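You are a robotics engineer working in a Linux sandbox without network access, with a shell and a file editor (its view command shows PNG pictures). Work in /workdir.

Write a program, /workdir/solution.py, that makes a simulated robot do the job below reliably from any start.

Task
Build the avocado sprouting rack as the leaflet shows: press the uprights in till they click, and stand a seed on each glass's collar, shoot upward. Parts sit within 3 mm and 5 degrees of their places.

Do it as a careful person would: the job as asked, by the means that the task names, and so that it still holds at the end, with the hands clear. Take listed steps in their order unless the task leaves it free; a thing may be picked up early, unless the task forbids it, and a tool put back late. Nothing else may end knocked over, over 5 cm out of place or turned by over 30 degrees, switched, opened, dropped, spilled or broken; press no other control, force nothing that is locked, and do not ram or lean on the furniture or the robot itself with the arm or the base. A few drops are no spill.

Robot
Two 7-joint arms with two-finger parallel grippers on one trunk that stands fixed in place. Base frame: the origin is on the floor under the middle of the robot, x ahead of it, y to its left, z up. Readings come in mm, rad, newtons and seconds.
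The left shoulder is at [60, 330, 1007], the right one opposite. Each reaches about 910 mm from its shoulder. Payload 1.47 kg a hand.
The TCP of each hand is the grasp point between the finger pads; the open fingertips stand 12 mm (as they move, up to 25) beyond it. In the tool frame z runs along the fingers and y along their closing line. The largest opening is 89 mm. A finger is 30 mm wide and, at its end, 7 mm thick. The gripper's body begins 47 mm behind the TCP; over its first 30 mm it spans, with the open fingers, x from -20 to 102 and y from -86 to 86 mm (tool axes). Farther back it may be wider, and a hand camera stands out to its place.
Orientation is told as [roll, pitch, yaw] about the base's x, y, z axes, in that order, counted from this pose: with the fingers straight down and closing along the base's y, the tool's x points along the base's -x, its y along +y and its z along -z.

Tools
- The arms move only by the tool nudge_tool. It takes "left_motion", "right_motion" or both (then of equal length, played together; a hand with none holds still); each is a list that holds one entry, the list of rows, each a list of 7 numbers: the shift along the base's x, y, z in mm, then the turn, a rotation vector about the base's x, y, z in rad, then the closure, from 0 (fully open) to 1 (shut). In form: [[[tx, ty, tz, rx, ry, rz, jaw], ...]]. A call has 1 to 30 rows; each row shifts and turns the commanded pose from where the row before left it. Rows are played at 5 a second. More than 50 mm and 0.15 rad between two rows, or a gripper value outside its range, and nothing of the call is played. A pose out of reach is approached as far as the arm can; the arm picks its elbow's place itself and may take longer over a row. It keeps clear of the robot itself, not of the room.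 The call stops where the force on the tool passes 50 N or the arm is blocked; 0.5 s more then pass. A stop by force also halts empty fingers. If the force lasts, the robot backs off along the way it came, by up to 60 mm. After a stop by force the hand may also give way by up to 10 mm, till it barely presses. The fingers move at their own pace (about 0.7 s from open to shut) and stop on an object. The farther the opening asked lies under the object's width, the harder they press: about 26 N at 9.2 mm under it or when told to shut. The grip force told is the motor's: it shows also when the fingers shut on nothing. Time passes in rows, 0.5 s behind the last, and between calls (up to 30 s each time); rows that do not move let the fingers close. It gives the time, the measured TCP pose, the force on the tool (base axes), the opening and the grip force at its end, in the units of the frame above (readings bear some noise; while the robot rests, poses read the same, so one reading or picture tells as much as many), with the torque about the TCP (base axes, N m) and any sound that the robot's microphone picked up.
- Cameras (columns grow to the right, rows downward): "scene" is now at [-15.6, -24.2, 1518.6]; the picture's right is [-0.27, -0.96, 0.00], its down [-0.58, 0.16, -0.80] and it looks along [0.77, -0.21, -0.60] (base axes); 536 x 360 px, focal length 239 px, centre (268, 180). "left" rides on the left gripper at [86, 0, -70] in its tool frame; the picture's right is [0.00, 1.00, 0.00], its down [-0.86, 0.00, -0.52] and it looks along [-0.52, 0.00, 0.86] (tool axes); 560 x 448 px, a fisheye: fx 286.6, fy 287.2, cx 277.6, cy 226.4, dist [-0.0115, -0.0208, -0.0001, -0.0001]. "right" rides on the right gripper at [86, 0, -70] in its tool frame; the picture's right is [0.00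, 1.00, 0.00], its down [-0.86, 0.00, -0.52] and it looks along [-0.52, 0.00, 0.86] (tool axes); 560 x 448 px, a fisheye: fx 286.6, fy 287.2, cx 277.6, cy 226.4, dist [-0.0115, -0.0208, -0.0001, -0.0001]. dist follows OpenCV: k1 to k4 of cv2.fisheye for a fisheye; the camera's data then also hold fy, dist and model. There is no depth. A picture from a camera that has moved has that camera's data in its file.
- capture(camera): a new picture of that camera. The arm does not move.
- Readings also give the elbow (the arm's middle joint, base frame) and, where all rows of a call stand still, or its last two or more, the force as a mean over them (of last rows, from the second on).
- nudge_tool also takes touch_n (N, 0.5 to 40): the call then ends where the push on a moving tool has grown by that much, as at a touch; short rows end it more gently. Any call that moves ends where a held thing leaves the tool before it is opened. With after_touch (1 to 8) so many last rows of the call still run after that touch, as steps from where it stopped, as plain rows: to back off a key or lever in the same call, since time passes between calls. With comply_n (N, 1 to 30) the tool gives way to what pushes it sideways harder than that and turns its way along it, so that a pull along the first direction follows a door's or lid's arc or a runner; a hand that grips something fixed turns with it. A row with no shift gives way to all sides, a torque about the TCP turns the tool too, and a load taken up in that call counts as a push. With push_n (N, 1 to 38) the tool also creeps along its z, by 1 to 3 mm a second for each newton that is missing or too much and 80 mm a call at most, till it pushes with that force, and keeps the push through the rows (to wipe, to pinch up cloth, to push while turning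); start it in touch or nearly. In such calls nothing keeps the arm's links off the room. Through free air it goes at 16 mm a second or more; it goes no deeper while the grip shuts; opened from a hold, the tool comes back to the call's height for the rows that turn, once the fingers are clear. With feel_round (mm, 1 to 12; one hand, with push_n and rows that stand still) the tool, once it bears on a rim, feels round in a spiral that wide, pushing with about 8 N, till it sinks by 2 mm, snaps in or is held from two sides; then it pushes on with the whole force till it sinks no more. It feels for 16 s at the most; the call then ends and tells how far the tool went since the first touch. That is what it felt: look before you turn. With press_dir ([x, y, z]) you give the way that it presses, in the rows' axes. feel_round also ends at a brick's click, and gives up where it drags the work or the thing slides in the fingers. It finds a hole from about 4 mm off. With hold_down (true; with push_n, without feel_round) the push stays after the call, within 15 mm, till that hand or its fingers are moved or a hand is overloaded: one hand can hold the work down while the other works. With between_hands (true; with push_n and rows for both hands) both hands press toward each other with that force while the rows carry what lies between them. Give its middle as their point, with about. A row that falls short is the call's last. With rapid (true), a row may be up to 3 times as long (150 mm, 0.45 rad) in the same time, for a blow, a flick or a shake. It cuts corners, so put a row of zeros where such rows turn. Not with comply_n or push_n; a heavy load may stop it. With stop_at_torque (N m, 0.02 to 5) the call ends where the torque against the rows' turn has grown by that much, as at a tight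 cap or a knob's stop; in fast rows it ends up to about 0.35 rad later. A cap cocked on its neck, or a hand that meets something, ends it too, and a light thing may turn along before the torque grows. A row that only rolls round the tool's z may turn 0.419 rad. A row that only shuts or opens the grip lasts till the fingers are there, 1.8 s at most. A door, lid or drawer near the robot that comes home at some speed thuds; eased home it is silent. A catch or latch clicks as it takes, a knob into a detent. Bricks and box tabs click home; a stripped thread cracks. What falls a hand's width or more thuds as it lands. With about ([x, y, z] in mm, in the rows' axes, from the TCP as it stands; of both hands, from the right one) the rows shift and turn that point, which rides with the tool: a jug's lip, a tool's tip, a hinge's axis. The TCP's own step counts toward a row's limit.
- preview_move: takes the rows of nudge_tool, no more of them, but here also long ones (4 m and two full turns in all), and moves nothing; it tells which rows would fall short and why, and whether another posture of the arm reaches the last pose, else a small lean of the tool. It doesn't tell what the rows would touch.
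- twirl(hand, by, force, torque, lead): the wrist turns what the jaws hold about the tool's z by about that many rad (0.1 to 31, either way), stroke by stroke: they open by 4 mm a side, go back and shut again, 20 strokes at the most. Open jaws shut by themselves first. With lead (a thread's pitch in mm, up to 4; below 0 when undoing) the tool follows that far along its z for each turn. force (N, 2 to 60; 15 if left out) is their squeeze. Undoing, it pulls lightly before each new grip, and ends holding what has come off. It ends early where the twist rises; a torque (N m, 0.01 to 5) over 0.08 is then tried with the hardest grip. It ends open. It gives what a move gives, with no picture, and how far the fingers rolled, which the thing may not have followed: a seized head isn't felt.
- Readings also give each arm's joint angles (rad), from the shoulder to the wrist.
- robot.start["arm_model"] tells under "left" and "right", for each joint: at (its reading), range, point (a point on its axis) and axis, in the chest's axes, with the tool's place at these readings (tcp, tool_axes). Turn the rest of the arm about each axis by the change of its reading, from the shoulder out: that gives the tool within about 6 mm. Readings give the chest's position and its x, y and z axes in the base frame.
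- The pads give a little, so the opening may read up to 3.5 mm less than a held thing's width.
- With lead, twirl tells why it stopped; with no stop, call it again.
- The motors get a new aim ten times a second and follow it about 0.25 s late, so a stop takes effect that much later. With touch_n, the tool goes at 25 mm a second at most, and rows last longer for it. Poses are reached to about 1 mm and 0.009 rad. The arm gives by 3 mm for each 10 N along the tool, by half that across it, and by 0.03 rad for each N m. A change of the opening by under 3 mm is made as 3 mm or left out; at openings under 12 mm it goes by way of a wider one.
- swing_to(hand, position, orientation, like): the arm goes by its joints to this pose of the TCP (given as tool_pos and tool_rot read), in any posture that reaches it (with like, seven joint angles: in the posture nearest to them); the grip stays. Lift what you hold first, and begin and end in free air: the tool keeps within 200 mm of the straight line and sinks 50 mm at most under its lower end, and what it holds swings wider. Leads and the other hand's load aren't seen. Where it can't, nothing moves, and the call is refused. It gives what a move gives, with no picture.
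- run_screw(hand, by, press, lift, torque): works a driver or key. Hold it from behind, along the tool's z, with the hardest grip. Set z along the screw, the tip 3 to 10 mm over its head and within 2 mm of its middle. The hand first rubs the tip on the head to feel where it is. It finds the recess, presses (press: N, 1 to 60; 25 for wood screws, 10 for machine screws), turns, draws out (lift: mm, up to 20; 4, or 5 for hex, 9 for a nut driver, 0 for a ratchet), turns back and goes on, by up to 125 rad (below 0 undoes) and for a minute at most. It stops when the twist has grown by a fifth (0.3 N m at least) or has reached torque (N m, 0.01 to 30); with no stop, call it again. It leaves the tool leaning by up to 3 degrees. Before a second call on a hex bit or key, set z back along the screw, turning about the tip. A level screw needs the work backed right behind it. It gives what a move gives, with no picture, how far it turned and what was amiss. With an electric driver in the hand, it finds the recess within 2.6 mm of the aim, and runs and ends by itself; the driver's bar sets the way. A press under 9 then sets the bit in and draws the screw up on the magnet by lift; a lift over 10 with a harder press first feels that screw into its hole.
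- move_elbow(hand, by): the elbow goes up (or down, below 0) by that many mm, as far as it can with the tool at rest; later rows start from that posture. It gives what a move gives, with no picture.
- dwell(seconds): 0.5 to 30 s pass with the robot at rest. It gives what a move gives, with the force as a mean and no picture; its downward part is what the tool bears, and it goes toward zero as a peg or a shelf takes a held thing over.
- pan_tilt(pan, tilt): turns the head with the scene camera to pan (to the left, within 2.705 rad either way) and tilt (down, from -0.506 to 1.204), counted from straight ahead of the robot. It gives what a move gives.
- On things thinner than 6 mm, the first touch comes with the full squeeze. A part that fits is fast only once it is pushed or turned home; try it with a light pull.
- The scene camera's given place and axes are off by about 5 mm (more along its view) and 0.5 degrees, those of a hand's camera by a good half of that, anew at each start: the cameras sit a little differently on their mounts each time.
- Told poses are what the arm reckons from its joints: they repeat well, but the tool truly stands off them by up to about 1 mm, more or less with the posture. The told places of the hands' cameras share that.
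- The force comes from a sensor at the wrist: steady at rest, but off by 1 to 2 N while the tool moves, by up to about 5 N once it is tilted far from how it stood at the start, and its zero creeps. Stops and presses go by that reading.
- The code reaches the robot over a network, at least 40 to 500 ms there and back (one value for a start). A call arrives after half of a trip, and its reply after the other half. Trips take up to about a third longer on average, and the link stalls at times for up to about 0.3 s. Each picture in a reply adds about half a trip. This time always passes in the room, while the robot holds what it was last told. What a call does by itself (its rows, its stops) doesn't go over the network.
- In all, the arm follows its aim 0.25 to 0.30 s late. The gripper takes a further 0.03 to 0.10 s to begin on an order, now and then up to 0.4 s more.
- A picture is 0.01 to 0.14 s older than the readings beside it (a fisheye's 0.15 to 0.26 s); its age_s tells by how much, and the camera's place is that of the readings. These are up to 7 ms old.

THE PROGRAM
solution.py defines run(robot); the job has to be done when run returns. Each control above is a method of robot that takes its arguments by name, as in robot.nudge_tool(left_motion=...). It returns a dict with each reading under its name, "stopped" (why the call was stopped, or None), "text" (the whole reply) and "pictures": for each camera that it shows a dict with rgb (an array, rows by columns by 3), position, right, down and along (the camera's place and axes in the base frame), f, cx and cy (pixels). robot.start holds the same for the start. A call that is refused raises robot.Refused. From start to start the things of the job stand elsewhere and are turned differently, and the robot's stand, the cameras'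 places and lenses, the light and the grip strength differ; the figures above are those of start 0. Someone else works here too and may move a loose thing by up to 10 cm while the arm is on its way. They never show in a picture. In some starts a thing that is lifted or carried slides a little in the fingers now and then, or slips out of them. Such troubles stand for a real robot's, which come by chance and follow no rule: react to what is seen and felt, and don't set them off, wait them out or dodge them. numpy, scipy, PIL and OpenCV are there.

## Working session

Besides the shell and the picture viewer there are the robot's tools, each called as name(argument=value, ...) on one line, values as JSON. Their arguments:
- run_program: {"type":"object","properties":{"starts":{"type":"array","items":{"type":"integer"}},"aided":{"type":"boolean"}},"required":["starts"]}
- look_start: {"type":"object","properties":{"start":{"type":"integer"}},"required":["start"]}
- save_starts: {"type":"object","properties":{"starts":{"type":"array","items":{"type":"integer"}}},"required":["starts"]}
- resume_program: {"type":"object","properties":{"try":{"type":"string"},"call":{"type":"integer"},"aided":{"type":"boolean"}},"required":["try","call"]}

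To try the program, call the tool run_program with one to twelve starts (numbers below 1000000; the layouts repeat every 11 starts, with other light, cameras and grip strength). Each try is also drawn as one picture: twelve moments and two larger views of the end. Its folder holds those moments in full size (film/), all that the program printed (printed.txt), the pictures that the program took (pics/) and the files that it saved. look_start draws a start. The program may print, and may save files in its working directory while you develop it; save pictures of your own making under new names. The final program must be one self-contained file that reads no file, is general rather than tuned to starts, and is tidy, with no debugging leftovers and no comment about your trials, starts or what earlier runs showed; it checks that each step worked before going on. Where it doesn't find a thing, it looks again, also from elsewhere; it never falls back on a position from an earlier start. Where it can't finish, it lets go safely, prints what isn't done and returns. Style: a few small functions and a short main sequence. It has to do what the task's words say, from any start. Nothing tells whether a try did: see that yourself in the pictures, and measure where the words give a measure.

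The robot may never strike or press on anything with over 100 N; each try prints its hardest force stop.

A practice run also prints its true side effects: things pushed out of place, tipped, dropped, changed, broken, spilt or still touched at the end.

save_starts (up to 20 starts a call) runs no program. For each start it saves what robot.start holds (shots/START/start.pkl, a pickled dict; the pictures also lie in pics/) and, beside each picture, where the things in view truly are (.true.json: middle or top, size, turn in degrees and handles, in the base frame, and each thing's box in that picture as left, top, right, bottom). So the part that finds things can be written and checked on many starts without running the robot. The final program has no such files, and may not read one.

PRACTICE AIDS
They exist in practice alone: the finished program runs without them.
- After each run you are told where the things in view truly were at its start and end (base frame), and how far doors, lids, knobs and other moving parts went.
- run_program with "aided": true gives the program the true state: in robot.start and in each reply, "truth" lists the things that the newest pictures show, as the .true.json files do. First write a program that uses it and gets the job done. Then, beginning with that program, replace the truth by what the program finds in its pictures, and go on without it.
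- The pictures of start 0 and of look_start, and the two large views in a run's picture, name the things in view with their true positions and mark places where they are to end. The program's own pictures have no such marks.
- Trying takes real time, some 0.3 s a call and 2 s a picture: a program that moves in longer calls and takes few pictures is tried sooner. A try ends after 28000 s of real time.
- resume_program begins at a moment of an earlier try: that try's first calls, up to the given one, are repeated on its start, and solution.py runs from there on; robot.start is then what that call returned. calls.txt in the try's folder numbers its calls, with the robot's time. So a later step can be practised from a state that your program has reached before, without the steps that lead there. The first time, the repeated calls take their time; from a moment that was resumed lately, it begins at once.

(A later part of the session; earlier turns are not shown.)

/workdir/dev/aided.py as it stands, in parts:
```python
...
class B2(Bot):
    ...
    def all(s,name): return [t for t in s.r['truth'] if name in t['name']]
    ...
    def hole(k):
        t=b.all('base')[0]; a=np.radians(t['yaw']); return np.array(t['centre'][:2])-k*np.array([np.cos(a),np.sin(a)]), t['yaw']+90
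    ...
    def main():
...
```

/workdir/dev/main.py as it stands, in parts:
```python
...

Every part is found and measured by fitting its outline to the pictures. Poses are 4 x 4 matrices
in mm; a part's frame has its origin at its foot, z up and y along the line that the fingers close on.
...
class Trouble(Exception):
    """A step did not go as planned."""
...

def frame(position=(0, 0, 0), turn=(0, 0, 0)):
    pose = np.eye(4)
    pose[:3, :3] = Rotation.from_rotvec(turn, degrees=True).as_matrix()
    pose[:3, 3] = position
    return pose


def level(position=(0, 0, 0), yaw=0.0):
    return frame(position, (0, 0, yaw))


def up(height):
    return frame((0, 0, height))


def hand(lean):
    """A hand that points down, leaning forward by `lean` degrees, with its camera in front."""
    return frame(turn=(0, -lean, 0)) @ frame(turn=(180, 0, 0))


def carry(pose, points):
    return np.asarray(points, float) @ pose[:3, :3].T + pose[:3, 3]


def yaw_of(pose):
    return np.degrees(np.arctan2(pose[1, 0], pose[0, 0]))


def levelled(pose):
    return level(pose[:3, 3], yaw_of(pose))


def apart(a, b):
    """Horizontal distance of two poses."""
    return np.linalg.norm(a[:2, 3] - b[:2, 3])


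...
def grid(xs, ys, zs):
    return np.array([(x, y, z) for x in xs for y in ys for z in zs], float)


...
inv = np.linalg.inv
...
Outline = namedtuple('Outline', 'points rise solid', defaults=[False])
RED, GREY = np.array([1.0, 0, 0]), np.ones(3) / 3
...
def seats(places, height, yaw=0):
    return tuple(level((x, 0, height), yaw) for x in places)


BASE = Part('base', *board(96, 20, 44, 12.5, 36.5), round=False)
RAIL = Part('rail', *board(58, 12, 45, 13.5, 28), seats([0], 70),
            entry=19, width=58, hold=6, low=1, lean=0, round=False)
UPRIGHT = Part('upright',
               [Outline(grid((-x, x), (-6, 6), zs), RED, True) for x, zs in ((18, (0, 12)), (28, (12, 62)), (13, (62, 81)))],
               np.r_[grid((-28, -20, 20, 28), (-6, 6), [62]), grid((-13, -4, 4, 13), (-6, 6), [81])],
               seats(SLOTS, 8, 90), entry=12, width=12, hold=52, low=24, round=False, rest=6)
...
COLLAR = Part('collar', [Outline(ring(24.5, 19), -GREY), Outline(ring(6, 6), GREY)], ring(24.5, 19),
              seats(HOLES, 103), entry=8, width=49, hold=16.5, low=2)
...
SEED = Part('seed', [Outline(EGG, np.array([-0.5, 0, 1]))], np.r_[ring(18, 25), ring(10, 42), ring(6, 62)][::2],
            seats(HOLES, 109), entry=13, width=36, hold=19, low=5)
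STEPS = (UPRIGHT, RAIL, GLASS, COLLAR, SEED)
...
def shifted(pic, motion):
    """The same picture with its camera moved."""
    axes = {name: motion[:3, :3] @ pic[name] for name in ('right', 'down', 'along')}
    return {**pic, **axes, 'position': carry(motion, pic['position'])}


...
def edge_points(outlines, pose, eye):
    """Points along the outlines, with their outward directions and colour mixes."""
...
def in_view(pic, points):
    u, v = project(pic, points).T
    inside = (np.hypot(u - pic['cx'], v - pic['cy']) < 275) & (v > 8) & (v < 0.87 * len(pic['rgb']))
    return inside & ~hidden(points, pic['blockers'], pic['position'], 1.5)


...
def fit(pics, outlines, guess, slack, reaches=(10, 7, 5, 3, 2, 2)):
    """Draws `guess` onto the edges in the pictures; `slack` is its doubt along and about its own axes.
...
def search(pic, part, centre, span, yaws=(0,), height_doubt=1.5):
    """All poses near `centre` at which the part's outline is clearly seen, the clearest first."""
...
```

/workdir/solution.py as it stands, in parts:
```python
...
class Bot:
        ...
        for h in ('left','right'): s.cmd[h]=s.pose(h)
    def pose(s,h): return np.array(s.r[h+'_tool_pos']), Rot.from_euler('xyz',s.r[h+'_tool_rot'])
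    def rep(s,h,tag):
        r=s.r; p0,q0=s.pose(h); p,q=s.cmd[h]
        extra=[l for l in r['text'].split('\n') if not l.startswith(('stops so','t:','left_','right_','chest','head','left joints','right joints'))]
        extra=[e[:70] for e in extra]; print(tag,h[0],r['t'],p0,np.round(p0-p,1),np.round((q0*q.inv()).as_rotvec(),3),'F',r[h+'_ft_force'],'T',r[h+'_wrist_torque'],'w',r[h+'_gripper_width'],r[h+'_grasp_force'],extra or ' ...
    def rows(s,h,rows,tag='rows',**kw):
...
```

```bash
cd /workdir; cat >> dev/main.py <<'E'


# ---------------------------------------------------------------- the arms

FULL_OPENING = 88.8


def tip(opening):
    """How far the fingertips stand beyond the TCP."""
    return np.sqrt(54.7 ** 2 - (opening / 2 - 9) ** 2) - 30.5


def fingers(opening):
    """The two fingers with their links, as convex bodies in the tool frame."""
    end, knuckle = tip(opening), (55 + 0.38 * opening, -33 - 0.27 * opening)
    one = np.r_[grid((-15, 0, 15), (opening / 2, opening / 2 + 7), (end, end - 20, end - 45)),
                grid((-15, 0, 15), [opening / 2 + 13], (end - 9, end - 22)),
                grid((-15, 0, 15), [opening / 2 + 19], [end - 40]),
                grid((-15, 0, 15), knuckle[:1], knuckle[1:])]
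    return [one, one * (1, -1, 1)]


def gripper(opening):
    """Points on the underside of the whole hand, in the tool frame."""
    return np.vstack([*fingers(opening), grid((-20, 8, 35), np.linspace(-55, 55, 9), [-47]),
                      grid([-55], (-30, 0, 30), [-85]), grid((75, 105), (-15, 15), [-55])])


def grip_on(part, lean):
    """Pose of the tool in the frame of the part that it holds."""
    ahead = (part.hold - part.low - 15 * np.sin(np.radians(lean))) / np.cos(np.radians(lean))
    return up(part.hold) @ hand(lean) @ up(ahead - tip(part.width))


class Arm:
    def __init__(self, robot, side):
        self.robot, self.side, self.sign = robot, side, 1 if side == 'left' else -1
        self.shoulder = np.array([60, 330 * self.sign, 1007.0])
        self.home = level((400, 470 * self.sign, 1020)) @ hand(10)
        self.mount = np.zeros(3)        # how far the camera sits from its told place, in tool axes
        self.closure, self.clicks = 0.0, 0
        self.note(robot.start)
        self.aim = self.tool[:3, 3].copy()

    def note(self, reply):
        turn = Rotation.from_euler('xyz', reply[self.side + '_tool_rot']).as_rotvec(degrees=True)
        self.tool = frame(reply[self.side + '_tool_pos'], turn) @ frame(turn=(0, 180, 0))
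        self.force = np.array(reply[self.side + '_ft_force'])
        self.opening = reply[self.side + '_gripper_width']
        self.clicks += any('heard' in line and ('snap' in line or 'click' in line)
                           for line in reply.get('text', '').splitlines())

    def reaches(self, tool):
        wrist = carry(tool, (0, 0, -247)) - self.shoulder
        along = wrist @ tool[:3, 2]
        return np.hypot(along, np.sqrt(wrist @ wrist - along ** 2) - 76) < 628

    def bearing(self, pose):
        return np.degrees(np.arctan2(*(pose[:3, 3] - self.shoulder)[1::-1]))

    def swing_home(self):
        """Brings the arm into its working posture, with the camera in front."""
        angles = Rotation.from_matrix((self.home @ frame(turn=(0, 180, 0)))[:3, :3]).as_euler('xyz')
        self.note(self.robot.swing_to(hand=self.side, position=self.home[:3, 3].tolist(),
                                      orientation=angles.tolist(), like=[0, 0, 0, 1.9, 0, 1.3, 0]))
        self.aim = self.tool[:3, 3].copy()

    def play(self, steps, **options):
        """Plays rows of shift and turn; returns why they were stopped, if they were."""
        for first in range(0, len(steps), 30):
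            rows = np.array(steps[first:first + 30], float)
            motion = [[[*row, self.closure] for row in rows.tolist()]]
            reply = self.robot.nudge_tool(**{self.side + '_motion': motion}, **options)
            self.note(reply)
            if reply['stopped']:
                sideways = np.abs(rows[:, :2]).sum() > 0
                self.aim = np.r_[self.tool[:2, 3] if sideways else self.aim[:2], self.tool[2, 3]]
                return reply['stopped']
            self.aim = self.aim + rows[:, :3].sum(0)
        return None

    def move(self, *tools, opening=None, pace=35):
        """Moves through free air by way of the given tool poses and comes to rest."""
        if opening is not None:
            self.closure = float(1 - opening / FULL_OPENING)
        steps, place, axes = [], self.aim, self.tool[:3, :3]
        for tool in tools:
            shift, turn = tool[:3, 3] - place, Rotation.from_matrix(tool[:3, :3] @ axes.T).as_rotvec()
            count = int(max(np.linalg.norm(shift) / pace, np.linalg.norm(turn) / 0.11)) + 1
            steps += [np.r_[shift, turn] / count] * count
            place, axes = tool[:3, 3], tool[:3, :3]
        stopped = self.play(steps + [np.zeros(6)] * 2)
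        miss = self.tool[:3, 3] - self.aim
        self.aim = self.aim + miss * (0.25 if np.linalg.norm(miss) < 2 else 1)
        if stopped:
            raise Trouble(f'the {self.side} arm was {stopped}')

    def shift(self, shift, pace, **options):
        count = int(np.linalg.norm(shift) / pace) + 1
        return self.play([np.r_[shift, 0, 0, 0] / count] * count, **options)

    def lower(self, height, pace, force):
        """Goes straight down to the given height of the TCP; returns whether a touch ended it."""
        return bool(self.shift((0, 0, height - self.aim[2]), pace, touch_n=force))

    def set_fingers(self, opening):
        self.closure = float(1 - opening / FULL_OPENING)
        self.play([np.zeros(6)])

    def finger_bodies(self):
        return [carry(self.tool, body) for body in fingers(self.opening)]

    def look(self):
        pic = picture(self.robot, self.side)
        return {**shifted(pic, frame(self.tool[:3, :3] @ self.mount)), 'blockers': self.finger_bodies()}

    def calibrate(self, pic):
        """Learns the camera's true place from where its own open fingertips show; returns the corrected picture."""
        end, half = tip(self.opening), self.opening / 2
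        pads = [Outline(grid((-14, 14), (s * half, s * (half + 7.4)), (end - 20, end)), GREY) for s in (1, -1)]
        seen, share = fit([{**pic, 'blockers': []}], pads, self.tool, (5, 5, 5, 0.01, 0.01, 0.01), (20, 14, 10, 6, 4, 2, 2))
        if share < 0.4:
            raise Trouble(f'the {self.side} camera does not show its fingers')
        error = self.tool[:3, 3] - seen[:3, 3]
        self.mount += error @ self.tool[:3, :3]
        return shifted(pic, frame(error))


def picture(robot, camera):
    pic = robot.capture(camera=camera)['pictures'][camera]
    vectors = {name: np.array(pic[name], float) for name in ('position', 'right', 'down', 'along')}
    return {**pic, **vectors, 'rgb': np.asarray(pic['rgb'], np.float32), 'blockers': []}


# ---------------------------------------------------------------- the job

TABLE_HEIGHTS = (754, 739, 769, 724, 784)
ON_TABLE = (4, 4, 1.5, 0.15, 0.15)
IN_FINGERS = (4, 0.4, 5, 0.3, 5, 0.4)
# Where to look from, in the base's frame (x along it to the left, y toward the robot).
VIEWS = (((270, 30), (-280, 10)), ((150, 90), (-150, 90)), ((330, -20), (-330, -30)), ((260, 130), (-280, 130)))
# Where to try again, sideways, when a part catches on the edge of its hole.
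RETRIES = ((0, 0), (0, 0), (0.8, 0), (-0.8, 0), (0, 0.8), (0, -0.8), (1.2, 1.2), (-1.2, -1.2), (1.2, -1.2), (-1.2, 1.2))


class Job:
    def __init__(self, robot):
        self.robot = robot
        self.arms = [Arm(robot, 'left'), Arm(robot, 'right')]
        self.base = None
        self.loose = {part: [] for part in STEPS}
        self.open = {part: list(part.seats) for part in STEPS}
        self.built = []                 # (part, seat) of what is in place

    # -- keeping clear

    def obstacles(self, but=None):
        things = [(BASE, self.base)] + [(part, self.base @ seat) for part, seat in self.built]
        things += [(part, pose) for part in STEPS for pose in self.loose[part]]
        return np.vstack([carry(pose, part.bulk) for part, pose in things if pose is not but])

    def highest(self, start, end, radius):
        """The highest point of anything within `radius` of the way between two poses."""
        points = self.obstacles()
        way = np.linspace(start[:2, 3], end[:2, 3], 25)
        return points[cdist(points[:, :2], way).min(1) < radius, 2].max(initial=self.base[2, 3])

    def travel(self, arm, tool, opening=None, part=None, grip=None):
        """Goes up, across and down to a tool pose, with the hand and what it holds above everything on the way."""
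        height = self.highest(arm.tool, tool, 110) + 45
        if part:
            height = max(height, self.highest(arm.tool, tool, part.radius + 30) + 20 + grip[2, 3])
        way = [up(max(0, height - pose[2, 3])) @ pose for pose in (arm.tool, tool)]
        if opening is not None:
            arm.move(way[0])
        arm.move(*way, tool, opening=opening)

    def make_room(self, arm):
        other = self.other(arm)
        if apart(other.tool, other.home) > 20:
            self.travel(other, other.home, opening=60)

    def other(self, arm):
        return self.arms[arm is self.arms[0]]

    # -- finding things

    def find_base(self):
        for pan, tilt in ((0, 0.75), (0.25, 0.6), (-0.25, 0.6)):
            self.robot.pan_tilt(pan=pan, tilt=tilt)
            pic = picture(self.robot, 'scene')
            for height in TABLE_HEIGHTS:
                found = search(pic, BASE, np.array([700, 0, height]), 240, np.arange(66, 115, 3), 2)
                if found:
                    self.base = found[0]
                    return
        raise Trouble("the rack's base was not found")

    def view(self, arm, x, y):
        """Takes a picture straight down from above the point (x, y) of the base's frame."""
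        self.make_room(arm)
        tool = levelled(self.base @ level((x, y, 250), -90)) @ hand(31)
        self.travel(arm, tool, opening=FULL_OPENING)
        return arm.look()

    def get_bearings(self, arm):
        """Calibrates the arm's camera and fixes the base's place with it."""
        pic = arm.calibrate(self.view(arm, 40 * arm.sign, 20))
        for lift in (0, 12, -12, 24, -24):
            found = search(pic, BASE, self.base[:3, 3] + (0, 0, lift), 60, yaw_of(self.base) + np.arange(-6, 7, 3), 8)
            if found:
                self.base = found[0]
                return pic
        raise Trouble("the rack's base was not found from close by")

    def lying_about(self, pic, part):
        """The loose parts of one kind that the picture shows."""
        yaws = [0] if part.round else yaw_of(self.base @ part.seats[0]) + np.arange(-24, 25, 3 if part is RAIL else 8)
        centre = np.r_[pic['position'][:2], self.base[2, 3] + part.rest]
        on_rack = carry(self.base, BASE.bulk)[:, :2]
        return [pose for pose in search(pic, part, centre, 210, yaws) if cdist(on_rack, [pose[:2, 3]]).min() > 10]

    def survey(self, parts, views=VIEWS):
        """Looks from more and more places until as many loose parts are known as there are open seats."""
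        for part in parts:
            self.loose[part] = []
        for pair in views:
            for arm, (x, y) in sorted(zip(self.arms, pair), key=lambda v: apart(v[0].tool, v[0].home) < 20):
                missing = [part for part in parts if len(self.loose[part]) < len(self.open[part])]
                if not missing:
                    return
                pic = self.view(arm, x, y)
                for part in missing:
                    new = [p for p in self.lying_about(pic, part) if all(apart(p, old) > part.radius for old in self.loose[part])]
                    self.loose[part] = (self.loose[part] + new)[:len(self.open[part])]

    def fit_base(self, pic, slack=(3, 3, 1.5, 0.15, 0.15, 0.7)):
        """The base's pose in this picture, or None if too little of it shows."""
        bodies = {part: [carry(self.base @ seat, np.r_[part.bulk, part.bulk * (1, 1, 0)]) for p, seat in self.built if p is part]
                  for part in STEPS}
        outlines = BASE.outlines
        if bodies[RAIL]:
            outlines = [o._replace(points=carry(RAIL.seats[0], o.points)) for o in RAIL.outlines[:5]] + BASE.outlines[:1]
        blockers = pic['blockers'] + [body for part in STEPS if part is not RAIL for body in bodies[part]]
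        pic = {**pic, 'blockers': blockers}
        shown = in_view(pic, edge_points(outlines, self.base, pic['position'])[0]).sum()
        pose, share = fit([pic], outlines, self.base, slack, (7, 5, 3, 2, 2))
        return pose if share > 0.45 and shown * share > 60 else None

    # -- choosing a grip

    def headings(self, arm, part, pose, lean, lift, opening, obstacles):
        """(cost, pose turned to that heading) for each heading of the hand that the arm can reach."""
        grip, points, options = grip_on(part, lean), gripper(opening), []
        for turn in range(0, 360, 10 if part.round else 180):
            turned = pose @ level(yaw=turn)
            askew = abs((yaw_of(turned) - arm.bearing(pose) + 180) % 360 - 180)
            if askew < 110 and arm.reaches(turned @ grip) and arm.reaches(up(lift) @ turned @ grip):
                body = carry(turned @ grip, points)
                room = cdist(body[:, :2], obstacles[:, :2])[body[:, 2:] < obstacles[:, 2] + 1].min(initial=14)
                options.append((0.1 * askew + 0.5 * (14 - room) ** 2, turned))
        return options

    def plan(self, part, seat):
        """Chooses the loose part, the arm, and the hand's lean and headings for picking it up and for setting it in."""
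        plans, goal = [], self.base @ seat
        for index, pose in enumerate(self.loose[part]):
            obstacles = self.obstacles(but=pose)
            near = [obstacles[cdist(obstacles[:, :2], [p[:2, 3]])[:, 0] < 150] for p in (pose, goal)]
            for arm in self.arms:
                for lean in range(part.lean, 46, 2):
                    rise = part.entry + 30
                    takes = self.headings(arm, part, pose, lean, goal[2, 3] - pose[2, 3] + rise, part.width + 18, near[0])
                    puts = takes and self.headings(arm, part, goal, lean, rise, part.width + 10, near[1])
                    if puts:
                        take, put = (min(options, key=lambda o: o[0]) for options in (takes, puts))
                        plans.append((lean + take[0] + put[0], index, arm, lean, take[1], inv(self.base) @ put[1]))
        if not plans:
            raise Trouble(f'no {part.name} is within reach')
        return min(plans, key=lambda p: p[0])[1:]

    # -- handling a part

    def pick(self, arm, part, pose, grip):
        """Looks at the part from just above it and again with the fingers round it, then takes it."""
        slack = (*ON_TABLE, 0.01 if part.round else 2)
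        above = up(part.top - part.low + 10)
        self.travel(arm, above @ pose @ grip, opening=part.width + 18)
        pic = arm.look()
        seen, share = fit([pic], part.outlines, pose, slack)
        if share < 0.5 or apart(seen, pose) > 8:
            raise Trouble(f'the {part.name} is not where it was seen')
        pose = levelled(seen)
        arm.move(up(part.top - part.low + 4) @ pose @ grip)
        if arm.lower((pose @ grip)[2, 3], 5, 5) and arm.tool[2, 3] > (pose @ grip)[2, 3] + 3:
            raise Trouble(f'the fingers met something on their way down to the {part.name}')
        seen, share = fit([arm.look()], part.outlines, pose, slack)
        if share < 0.4 or apart(seen, pose) > 3:
            raise Trouble(f'the {part.name} is not between the fingers')
        arm.set_fingers(0)
        self.check_held(arm, part)
        return levelled(seen)

    @staticmethod
    def check_held(arm, part):
        if not -4 < arm.opening - part.width < 2:
            raise Trouble(f'the {part.name} is not in the fingers')

    def measure(self, arm, part, grip, watcher=None):
        """Updates the base's pose from new pictures and returns the tool's pose in the held part's frame."""
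        self.check_held(arm, part)
        held = arm.tool @ inv(grip)
        body = carry(held, np.r_[part.bulk, part.bulk * (1, 1, 0)] * 1.06)
        pics = [arm.look()]
        base = self.fit_base({**pics[0], 'blockers': pics[0]['blockers'] + [body]})
        if base is not None:
            self.base = base
        if watcher:
            side = watcher.look()
            side['blockers'] += arm.finger_bodies()
            base = self.fit_base({**side, 'blockers': side['blockers'] + [body]})
            if base is not None:
                pics.append(shifted(side, self.base @ inv(base)))
        pivot = up(part.hold)
        outlines = [o._replace(points=carry(inv(pivot), o.points)) for o in part.outlines]
        guesses = [held @ pivot @ frame((0, 0, -drop), (0, tilt, 0)) for drop, tilt in ((0, 0), (6, 0), (6, 6), (6, -6))]
        fits = [fit(pics, outlines, guess, IN_FINGERS, (14, 10, 7, 5, 3, 2, 2)) for guess in guesses]
        seen, share = max(fits, key=lambda f: f[1] + 0.04 * (f is fits[0]))
        return inv(seen @ inv(pivot)) @ arm.tool if share > 0.3 else grip

    def post_watcher(self, arm, seat):
        """Puts the other hand where its camera sees the held upright and its slot from the side."""
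        watcher = self.other(arm)
        place = level(self.base @ seat[:, 3][:4] [:] if False else (self.base @ seat)[:3, 3], yaw_of(self.base) - 90 - 68 * watcher.sign)
        self.travel(watcher, place @ frame((-165, 0, 105)) @ hand(45), opening=FULL_OPENING)
        return watcher

    def insert(self, arm, part, grip, seat):
        """Carries the held part to its seat, lines it up and lowers it; tries again where it catches."""
        short = level((0, 85, 0)) if part is RAIL else level()
        self.travel(arm, up(part.entry + 20) @ levelled(self.base) @ short @ seat @ grip, part=part, grip=grip)
        watcher = self.post_watcher(arm, seat) if part is UPRIGHT else None
        grip = self.measure(arm, part, grip, watcher)
        arm.move(up(part.entry + 20) @ levelled(self.base) @ short @ seat @ grip, up(part.entry + 12) @ levelled(self.base) @ seat @ grip)
        for dx, dy in RETRIES:
            grip = self.measure(arm, part, grip, watcher)
            seated = levelled(self.base) @ seat @ frame((dx, dy, 0)) @ grip
            arm.move(up(part.entry + 4) @ seated, pace=10)
            caught = part.entry > 20 and (arm.lower(seated[2, 3] + part.entry - 6, 2, 4) or arm.lower(seated[2, 3] + 17, 4, 4))
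            caught or arm.lower(seated[2, 3] - 5, 2, 3 if part in (COLLAR, SEED) else 6)
            self.check_held(arm, part)
            if arm.tool[2, 3] < seated[2, 3] + (12 if part is SEED else 5):
                return
            arm.move(up(part.entry + 10) @ seated, pace=15)
        raise Trouble(f'the {part.name} does not go into its place')

    def let_go(self, arm, part):
        arm.set_fingers(part.width + 10)
        arm.shift((0, 0, part.top - part.low + 20), 20)

    def press(self, arm, seat):
        """Presses on the upright with the shut fingertips till it clicks, steering against the arm's sideways give."""
        top = levelled(self.base) @ seat @ up(UPRIGHT.top + 1.5)
        tool = next(t for t in (top @ hand(lean) @ frame((15, 0, -tip(0))) for lean in range(8, 40, 2)) if arm.reaches(up(30) @ t))
        arm.move(up(25) @ tool)
        arm.set_fingers(0)
        arm.move(up(5) @ tool, pace=8)
        start, idle, clicks, sent = arm.tool[:3, 3], arm.force, arm.clicks, np.zeros(3)
        for depth in range(7, 45, 3):
            give, force = arm.tool[:3, 3] - start - sent, arm.force - idle
            if arm.clicks > clicks or force[2] > 30:
                break
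            drift = (give[:2] - 0.3 * force[:2]) / max(give[2], 4) * (give[2] + 3)
            arm.shift(np.r_[-drift, -depth] - sent, 2)
            sent = np.r_[-drift, -depth]
        arm.shift(-sent + (0, 0, 25), 10)

    def check_seated(self, arm, part, seat):
        """Looks whether the part sits in its place; returns where it is seen if it does not."""
        pic = arm.look()
        base = self.fit_base({**pic, 'blockers': pic['blockers'] + [carry(self.base @ seat, np.r_[part.bulk, part.bulk * (1, 1, 0)])]})
        goal = levelled(self.base if base is None else base) @ seat
        seen, share = fit([pic], part.outlines, goal, (3, 3, 3, 1.5, 1.5, 0.01 if part.round else 1))
        return seen, share, goal

    def fit_part(self, part, seat):
        """Fetches one loose part and sets it into its seat."""
        if not self.loose[part]:
            raise Trouble(f'no loose {part.name} was found')
        index, arm, lean, pose, goal = self.plan(part, seat)
        self.make_room(arm)
        clicks = arm.clicks
        try:
            pose = self.pick(arm, part, pose, grip_on(part, lean))
            del self.loose[part][index]
            self.insert(arm, part, inv(pose) @ arm.tool, goal)
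        finally:
            self.let_go(arm, part)
        for _ in range(3):
            if part is UPRIGHT and arm.clicks == clicks:
                self.press(arm, goal)
        self.check_seated(arm, part, goal)

    def build(self, part):
        """Fills all seats of one kind of part, beginning with the one farthest from where the parts lie."""
        for attempt in range(len(part.seats) + 6):
            if not self.open[part]:
                return
            source = self.loose[part][0] if self.loose[part] else self.base
            self.open[part].sort(key=lambda seat: apart(self.base @ seat, source))
            try:
                self.fit_part(part, self.open[part][-1])
                self.built.append((part, self.open[part].pop()))
            except Trouble as trouble:
                print(f'Looking again: {trouble}.')
                self.survey([part])
        if self.open[part]:
            raise Trouble(f'a {part.name} could not be put in place')


def run(robot):
    job = Job(robot)
    try:
        for arm in job.arms:
            arm.swing_home()
        job.find_base()
        for arm in job.arms:
            job.get_bearings(arm)
        job.survey(STEPS)
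        for part in STEPS:
            job.build(part)
        print('The rack is built.')
    except (Trouble, robot.Refused) as trouble:
        left = ', '.join(f'{len(seats)} x {part.name}' for part, seats in job.open.items() if seats)
        print(f'Not done: {left} ({trouble}).')
    for arm in job.arms:
        job.make_room(arm)
E
sed -i 's|place = level(self.base @ seat\[:, 3\]\[:4\] \[:\] if False else (self.base @ seat)\[:3, 3\], |place = level((self.base @ seat)[:3, 3], |' dev/main.py
cat > dev/hooks.py <<'E'


# ======== practice logging (not part of the final program) ========
import pickle as _pk, sys as _sys, traceback as _tb
np.set_printoptions(suppress=True, linewidth=200, precision=1)
_NAMES = {'base': 'rack base', 'rail': 'rack rail', 'upright': 'rack upright', 'glass': 'sprouting glass', 'collar': 'seed collar', 'seed': 'sprouted seed'}
class _Spy:
    def __init__(s, robot):
        s._r = robot; s.start = robot.start; s.Refused = robot.Refused; s.n = 0; s.t = 0; s.truth = robot.start.get('truth') or []
        s.f = open('log.txt', 'w'); s.fits = []
    def w(s, *a): s.f.write(' '.join(str(x) for x in a) + '\n'); s.f.flush()
    def __getattr__(s, name):
        f = getattr(s._r, name)
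        def call(**kw):
            r = f(**kw); s.n += 1; s.t = r.get('t', s.t)
            if r.get('truth') is not None: s.truth = r['truth']
            for p in (r.get('pictures') or {}).values(): p['call'] = s.n; p['cam'] = kw.get('camera')
            extra = [l[:110] for l in r['text'].split('\n') if not l.startswith(('stops so', 't:', 'left_', 'right_', 'chest', 'head', 'left joints', 'right joints'))]
            if name == 'nudge_tool':
                h = 'left' if 'left_motion' in kw else 'right'; rows = np.array(kw[h + '_motion'][0])
                s.w(f'  .{s.n} {s.t} {h[0]} n{len(rows)} d{rows[:, :3].sum(0)} {"touch" if "touch_n" in kw else ""} -> {r[h + "_tool_pos"]} F{r[h + "_ft_force"]} w{r[h + "_gripper_width"]}', extra or '')
            elif name != 'capture': s.w(f'  .{s.n} {name}', extra or '')
            return r
        return call
    def true(s, part, pose):
        c = carry(pose, (0, 0, part.top / 2)); T = [t for t in s.truth if t['name'] == _NAMES[part.name]]
        if not T: return ''
        t = min(T, key=lambda t: np.linalg.norm(t['centre'] - c))
        tilt = np.degrees(np.arccos(min(1, pose[2, 2])))
        return f"err {c - t['centre']} tilt {tilt:.1f}/{t['tilt']} true {t['centre']} yaw {t['yaw']}"
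def _d(T): return f"{T[:3, 3]} {Rotation.from_matrix(T[:3, :3]).as_rotvec(degrees=True)}"
_run, _fit = run, fit
def run(robot):
    spy = _Spy(robot); last = {}
    def fit2(pics, outlines, guess, slack, *a):
        r = _fit(pics, outlines, guess, slack, *a); who = _sys._getframe(1).f_code.co_name; last['share'] = r[1]
        if who == '<listcomp>': who = _sys._getframe(2).f_code.co_name
        if who != 'search':
            spy.fits.append(dict(who=who, pics=[{k: v for k, v in p.items() if k != 'rgb'} for p in pics], outlines=[tuple(o) for o in outlines], guess=guess, slack=slack, args=a, result=r, truth=spy.truth, part=last.get('part')))
            spy.w(f'    fit#{len(spy.fits) - 1} {who} pics {[p["call"] for p in pics]} share {r[1]:.2f} moved {_d(inv(guess) @ r[0])}')
        return r
    globals()['fit'] = fit2
    globals()['print'] = lambda *a: (spy.w('PRINT', *a), _sys.stdout.write(f'[{spy.n}] ' + ' '.join(map(str, a)) + '\n'))
    def wrap(cls, name, after):
        f = getattr(cls, name)
        def g(self, *a, **k):
            if name == 'fit_part': last['part'] = a[0].name; spy.w(f'=== {a[0].name} seat {a[1][:3, 3]} call {spy.n}')
            r = f(self, *a, **k); after(self, r, *a, **k); return r
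        setattr(cls, name, g)
    wrap(Job, 'fit_part', lambda *a: None)
    wrap(Job, 'get_bearings', lambda j, r, arm: spy.w('BEARINGS', arm.side, arm.mount, _d(j.base), spy.true(BASE, j.base)))
    wrap(Job, 'survey', lambda j, r, parts, **k: [spy.w('SURVEY', p.name, [x[:3, 3] for x in j.loose[p]]) for p in parts])
    wrap(Job, 'plan', lambda j, r, part, seat: spy.w('PLAN', r[1].side, 'lean', r[2], 'take', r[3][:3, 3], round(yaw_of(r[3])), 'put', round(yaw_of(j.base @ r[4]))))
    wrap(Job, 'pick', lambda j, r, arm, part, *a: spy.w('PICK', part.name, spy.true(part, r)))
    def measured(j, r, arm, part, grip, *a):
        spy.w('MEASURE', part.name, spy.true(part, arm.tool @ inv(r)), '| slid', _d(up(-part.hold) @ grip @ inv(r) @ up(part.hold)), '| base', spy.true(BASE, j.base).split('tilt')[0])
    wrap(Job, 'measure', measured)
    wrap(Job, 'check_seated', lambda j, r, arm, part, seat: spy.w('SEATED', part.name, f'{last["share"]:.2f}', _d(inv(r[2]) @ r[0]) if r else '', spy.true(part, j.base @ seat)))
    try: _run(spy)
    except Exception: spy.w(_tb.format_exc()); _sys.stdout.write(_tb.format_exc()[-600:])
    _pk.dump(spy.fits, open('fits.pkl', 'wb'))
E
cat > dev/mk.sh <<'E'
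#!/bin/bash
cd /workdir; cat dev/main.py dev/hooks.py > solution.py; python3 -c "import ast;ast.parse(open('solution.py').read())"
E
chmod +x dev/mk.sh; dev/mk.sh; python3 -V
```

```text
Python 3.13.15
```

run_program(starts=[1], aided=true)

```text
start 1: the program ran to its end; ended at 844 s after 461 calls; force stops 0; side effects: none; picture: runs/017_start1/film.png
truly, at the start (base frame, mm): rack base middle [705.0, -77.0, 764.0], turned -87.0 degrees; sprouting glass middle [687.0, 163.0, 806.0], turned -87.0 degrees; sprouting glass middle [683.0, 242.0, 806.0], turned -87.0 degrees; sprouting glass middle [767.0, 167.0, 806.0], turned -87.0 degrees; sprouting glass middle [763.0, 247.0, 806.0], turned -87.0 degrees; rack rail middle [595.0, -83.0, 760.0], turned -87.0 degrees; seed collar middle [608.0, -317.0, 763.0], turned -87.0 degrees; sprouted seed middle [763.0, -309.0, 785.0], turned -87.0 degrees; seed collar middle [612.0, -402.0, 763.0], turned -87.0 degrees; sprouted seed middle [767.0, -379.0, 785.0], turned -37.0 degrees; seed collar middle [690.0, -313.0, 763.0], turned -87.0 degrees; sprouted seed middle [831.0, -305.0, 785.0], turned 13.0 degrees; seed collar middle [694.0, -398.0, 763.0], turned -87.0 degrees; sprouted seed middle [835.0, -375.0, 785.0], turned 63.0 degrees; rack upright middle [586.0, 229.0, 800.0], turned -87.0 degrees; rack upright middle [590.0, 165.0, 800.0], turned -87.0 degrees
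truly, at the end (base frame, mm): rack base middle [704.0, -77.0, 764.0], turned -87.0 degrees; sprouting glass middle [709.0, -181.0, 813.0], turned -142.0 degrees; sprouting glass middle [706.0, -111.0, 813.0], turned -113.0 degrees; sprouting glass middle [571.0, -41.0, 775.0], turned 36.0 degrees; sprouting glass middle [704.0, -42.0, 813.0], turned -119.0 degrees; rack rail middle [704.0, -78.0, 830.0], turned -87.0 degrees; seed collar middle [608.0, -317.0, 763.0], turned -87.0 degrees; sprouted seed middle [763.0, -309.0, 785.0], turned -87.0 degrees; seed collar middle [612.0, -402.0, 763.0], turned -87.0 degrees; sprouted seed middle [767.0, -379.0, 785.0], turned -37.0 degrees; seed collar middle [690.0, -313.0, 763.0], turned -87.0 degrees; sprouted seed middle [831.0, -305.0, 785.0], turned 13.0 degrees; seed collar middle [694.0, -398.0, 763.0], turned -87.0 degrees; sprouted seed middle [835.0, -375.0, 785.0], turned 63.0 degrees; rack upright middle [696.0, 73.0, 803.0], turned -87.0 degrees; rack upright middle [713.0, -227.0, 803.0], turned -87.0 degrees
[203] Looking again: the glass does not go into its place.
[267] Looking again: no loose glass was found.
[299] Looking again: no loose glass was found.
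[331] Looking again: no loose glass was found.
[363] Looking again: no loose glass was found.
[395] Looking again: no loose glass was found.
[427] Looking again: no loose glass was found.
[459] Not done: 1 x glass, 4 x collar, 4 x seed (a glass could not be put in place).
```

```bash
cd /workdir; grep -vE "^  \.|^    fit" runs/017_start1/log.txt | cut -c1-190 | head -75
```

```text
BEARINGS left [ 1.3  3.  -0.3] [705.  -76.  752.3] [ 0.   0.  93.3] err [ 0.   1.  -1.7] tilt 0.0/0 true [705.0, -77.0, 764.0] yaw -87.0
BEARINGS right [-1.3  0.4  2.2] [704.2 -75.7 751.5] [ 0.   0.  93.3] err [-0.8  1.3 -2.5] tilt 0.0/0 true [705.0, -77.0, 764.0] yaw -87.0
SURVEY upright [array([585.3, 229.7, 756.9]), array([589. , 165.8, 757.1])]
SURVEY rail [array([595.4, -82.3, 751.7])]
SURVEY glass [array([682.2, 243.7, 750.4]), array([762.6, 248.3, 750.3]), array([767.4, 167.7, 750.2]), array([687.3, 163. , 751.9])]
SURVEY collar [array([ 612.8, -401.3,  752.3]), array([ 608. , -316.9,  752.3]), array([ 689.4, -312.1,  751.7]), array([ 694.3, -396.7,  752.1])]
SURVEY seed [array([ 762.9, -307.8,  750.6]), array([ 835.1, -373.7,  750.4]), array([ 831. , -303.8,  750.5]), array([ 767. , -377.4,  750.6])]
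=== upright seat [-150.    0.    8.] call 23
PLAN right lean 10 take [589.  165.8 757.1] 4 put 3
PICK upright err [-3.5 -0.4 -4.8] tilt 0.0/0 true [590.0, 165.0, 801.0] yaw -86.0
MEASURE upright err [-1.  -0.3 -1.1] tilt 0.4/1 true [715.0, -224.0, 836.0] yaw -87.0 | slid [1.8 0.1 3.7] [-0.  -0.2  0.1] | base err [-2.5  0.8 -1.8] 
MEASURE upright err [ -1.2  -0.8 -11.4] tilt 0.5/0 true [712.0, -225.0, 825.0] yaw -87.0 | slid [ -0.4   0.2 -10.2] [ 0.1 -0.2  0.1] | base err [-2.4  0.7 -1.4] 
SEATED upright 0.99 [-1.1 -0.3 -2.5] [ 0.3 -0.6  0. ] err [-1.9 -0.2 -2.5] tilt 0.2/0 true [713.0, -226.0, 803.0] yaw -87.0
=== upright seat [150.   0.   8.] call 53
PLAN left lean 10 take [585.3 229.7 756.9] 2 put 3
PICK upright err [-2.1  0.1 -3.5] tilt 0.0/0 true [586.0, 229.0, 801.0] yaw -87.0
MEASURE upright err [1.  0.2 1. ] tilt 2.2/1 true [696.0, 73.0, 836.0] yaw -87.0 | slid [3.4 0.2 3.9] [0.1 2.4 0.2] | base err [-0.5  0.5 -1.2] 
MEASURE upright err [  1.6   0.8 -10.8] tilt 1.0/2 true [695.0, 73.0, 824.0] yaw -87.0 | slid [  0.5   0.2 -12. ] [-0.  -1.4  0.1] | base err [-0.5  0.7 -1.1] 
SEATED upright 0.75 [-0.9  0.4 -0.8] [ 0.5 -0.1  0.1] err [-0.2  0.4 -1.5] tilt 0.1/0 true [696.0, 73.0, 803.0] yaw -87.0
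=== rail seat [ 0.  0. 70.] call 84
PLAN right lean 2 take [595.4 -82.3 751.7] 93 put 93
PICK rail err [-1.3 -2.2 -2.2] tilt 0.0/0 true [594.0, -83.0, 760.0] yaw -87.0
MEASURE rail err [-2.4 -1.8 -1.9] tilt 0.3/0 true [621.0, -79.0, 870.0] yaw -87.0 | slid [0.6 1.4 0.3] [ 0.1  0.2 -0. ] | base err [-2.7 -1.2 -2.8] 
MEASURE rail err [-1.6 -2.1 -2.1] tilt 0.2/0 true [703.0, -76.0, 860.0] yaw -87.0 | slid [-0.3 -0.3  0.2] [-0.   0.3 -0. ] | base err [-2.7 -1.2 -2.8] 
SEATED rail 0.46 [ 2.3 -0.4  6.4] [ 0.6 -1.8  0. ] err [-2.7 -2.3 -2.8] tilt 0.0/0 true [704.0, -76.0, 830.0] yaw -87.0
=== glass seat [-105.    0.    7.] call 102
PLAN right lean 28 take [687.3 163.  751.9] 40 put -17
PICK glass err [-1.8 -0.5 -2.5] tilt 0.0/1 true [687.0, 163.0, 806.0] yaw -87.0
MEASURE glass err [-0.1  0.2 -3. ] tilt 0.9/1 true [709.0, -185.0, 908.0] yaw -143.0 | slid [ 1.1 -0.2 -0.4] [ 0.  -0.7 -0. ] | base err [-0.4  1.3 -2. ] 
MEASURE glass err [-0.3 -0.1 -3.3] tilt 0.4/1 true [710.0, -181.0, 901.0] yaw -143.0 | slid [-0.7 -0.3 -0.4] [-0.3 -0.4  0. ] | base err [-0.7  1.4 -2. ] 
SEATED glass 0.99 [-13.6   0.5  -1.2] [0.5 6.9 0. ] err [-0.7  0.5 -2.3] tilt 0.5/0 true [710.0, -181.0, 813.0] yaw -143.0
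=== glass seat [-35.   0.   7.] call 120
PLAN left lean 24 take [682.2 243.7 750.4] -10 put -37
PICK glass err [-1.  -0.2 -1.4] tilt 0.0/1 true [683.0, 243.0, 806.0] yaw -87.0
MEASURE glass err [-0.6  1.  -2.8] tilt 2.4/1 true [706.0, -111.0, 908.0] yaw -114.0 | slid [-1.5  0.5 -1.2] [-0.2 -2.2 -0. ] | base err [-0.5  1.8 -2.7] 
MEASURE glass err [-0.1  1.1 -3.3] tilt 1.2/2 true [706.0, -111.0, 900.0] yaw -114.0 | slid [-0.4  0.3 -0.2] [ 0.2 -1.4  0. ] | base err [-0.5  2.  -1.4] 
MEASURE glass err [ 0.2  0.4 -4. ] tilt 2.1/4 true [705.0, -110.0, 899.0] yaw -114.0 | slid [-1.1 -0.4 -1.5] [-0.1 -2.3 -0. ] | base err [-0.9  1.8 -1.3] 
MEASURE glass err [-0.6  1.  -1.3] tilt 5.1/6 true [704.0, -109.0, 900.0] yaw -114.0 | slid [2.6 0.5 2.4] [-0.2  5.3  0. ] | base err [-0.4  2.5 -1.2] 
SEATED glass 0.41 [-0.3 -0.7  0.9] [-0.4 -0.1  0. ] err [-0.6  1.5 -1.2] tilt 0.2/0 true [706.0, -111.0, 813.0] yaw -113.0
=== glass seat [35.  0.  7.] call 148
PLAN left lean 20 take [767.4 167.7 750.2] -10 put -37
PICK glass err [-1.2  0.6 -1.9] tilt 0.0/0 true [767.0, 167.0, 806.0] yaw -87.0
MEASURE glass err [-5.6  2.1 -4.6] tilt 2.0/0 true [703.0, -41.0, 908.0] yaw -113.0 | slid [-2.9 -0.8 -2.8] [-0.8  2.1  0.1] | base err [-0.2  2.1 -1.7] 
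MEASURE glass err [-3.7  2.1 -4. ] tilt 0.2/2 true [706.0, -43.0, 903.0] yaw -114.0 | slid [0.4 0.6 1. ] [-0.  -0.3 -0. ] | base err [-0.1  1.6 -1.5] 
MEASURE glass err [-3.9  2.4 -3.9] tilt 0.9/2 true [705.0, -43.0, 900.0] yaw -114.0 | slid [ 0.6 -0.3 -0.2] [-0.3  0.5  0. ] | base err [-0.5  1.7 -1.8] 
MEASURE glass err [-3.5  2.3 -3.6] tilt 0.6/3 true [705.0, -43.0, 900.0] yaw -114.0 | slid [-0.3  0.2  0.1] [ 0.1 -0.5  0. ] | base err [-0.   1.1 -2.1] 
MEASURE glass err [-3.6  1.7 -4.1] tilt 0.5/2 true [706.0, -43.0, 900.0] yaw -114.0 | slid [0.2 0.1 0.1] [0.  0.2 0. ] | base err [-0.2  1.5 -1.6] 
MEASURE glass err [-4.3  2.  -4.2] tilt 0.4/2 true [705.0, -42.0, 900.0] yaw -114.0 | slid [-0.1 -0.1 -0.1] [-0.1  0.2  0. ] | base err [-0.1  1.6 -1.6] 
MEASURE glass err [-4.1  2.1 -4.1] tilt 1.4/2 true [707.0, -42.0, 900.0] yaw -114.0 | slid [-0.3  0.1 -0.9] [-0.  -1.4 -0. ] | base err [-0.2  1.9 -1.9] 
MEASURE glass err [-5.2  2.7 -4.4] tilt 1.5/1 true [705.0, -43.0, 900.0] yaw -114.0 | slid [-0.4 -0.3  0.4] [-0.2  1.1  0. ] | base err [-0.3  1.7 -0.7] 
MEASURE glass err [-4.4  1.7 -5.6] tilt 1.0/2 true [708.0, -42.0, 902.0] yaw -114.0 | slid [ 0.   0.1 -0.8] [-0.  -1.2  0. ] | base err [-0.2  1.8 -1. ] 
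MEASURE glass err [-5.6  2.5 -5. ] tilt 2.1/1 true [704.0, -42.0, 903.0] yaw -113.0 | slid [ 0.  -0.1  0.1] [-0.1  2.1  0. ] | base err [-0.3  2.5 -1.9] 
MEASURE glass err [-3.6  1.7 -3.8] tilt 0.3/2 true [706.0, -43.0, 901.0] yaw -113.0 | slid [1.  0.  1.5] [ 0.2 -0.3  0. ] | base err [ 0.1  1.1 -2.3] 
PRINT Looking again: the glass does not go into its place.
SURVEY glass [array([762.8, 248.1, 750.3])]
=== glass seat [35.  0.  7.] call 235
PLAN left lean 20 take [762.8 248.1 750.3] -10 put -37
PICK glass err [-1.5  0.6 -1.5] tilt 0.0/0 true [763.0, 247.0, 806.0] yaw -87.0
MEASURE glass err [ 0.6 -1.1  0.8] tilt 1.1/3 true [707.0, -40.0, 928.0] yaw -115.0 | slid [1.6 0.2 2.3] [-0.1  2.8  0. ] | base err [ 0.5  1.2 -2. ] 
MEASURE glass err [ -6.2   4.8 -35. ] tilt 5.9/2 true [700.0, -44.0, 929.0] yaw -119.0 | slid [-5.   0.1 -4.6] [ 0.2  6.  -0. ] | base err [-0.3  0.7 -2.2] 
MEASURE glass err [ -7.2   5.7 -46. ] tilt 6.0/1 true [706.0, -43.0, 936.0] yaw -118.0 | slid [-0.8 -0.1 -5.4] [-0.1  5.9 -0. ] | base err [-0.1  0.6 -1.8] 
MEASURE glass err [  2.4  -2.  -45.8] tilt 4.5/5 true [706.0, -43.0, 943.0] yaw -119.0 | slid [ 3.4 -0.1  1.4] [-0.1 -4.9 -0. ] | base err [ 0.2 -0.9 -2.6] 
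MEASURE glass err [ -0.2   0.3 -40.8] tilt 0.2/1 true [704.0, -43.0, 942.0] yaw -119.0 | slid [0.1 0.4 4.9] [0.  0.1 0. ] | base err [ 0.1  0.3 -2.5] 
SEATED glass 0.95 [-6.8  7.4  0.7] [3.8 4.3 0. ] err [-2.6 -0.1 -2.3] tilt 0.8/0 true [704.0, -42.0, 813.0] yaw -119.0
=== glass seat [105.   0.   7.] call 267
PRINT Looking again: no loose glass was found.
SURVEY glass []
=== glass seat [105.   0.   7.] call 299
PRINT Looking again: no loose glass was found.
SURVEY glass []
=== glass seat [105.   0.   7.] call 331
PRINT Looking again: no loose glass was found.
SURVEY glass []
=== glass seat [105.   0.   7.] call 363
PRINT Looking again: no loose glass was found.
```

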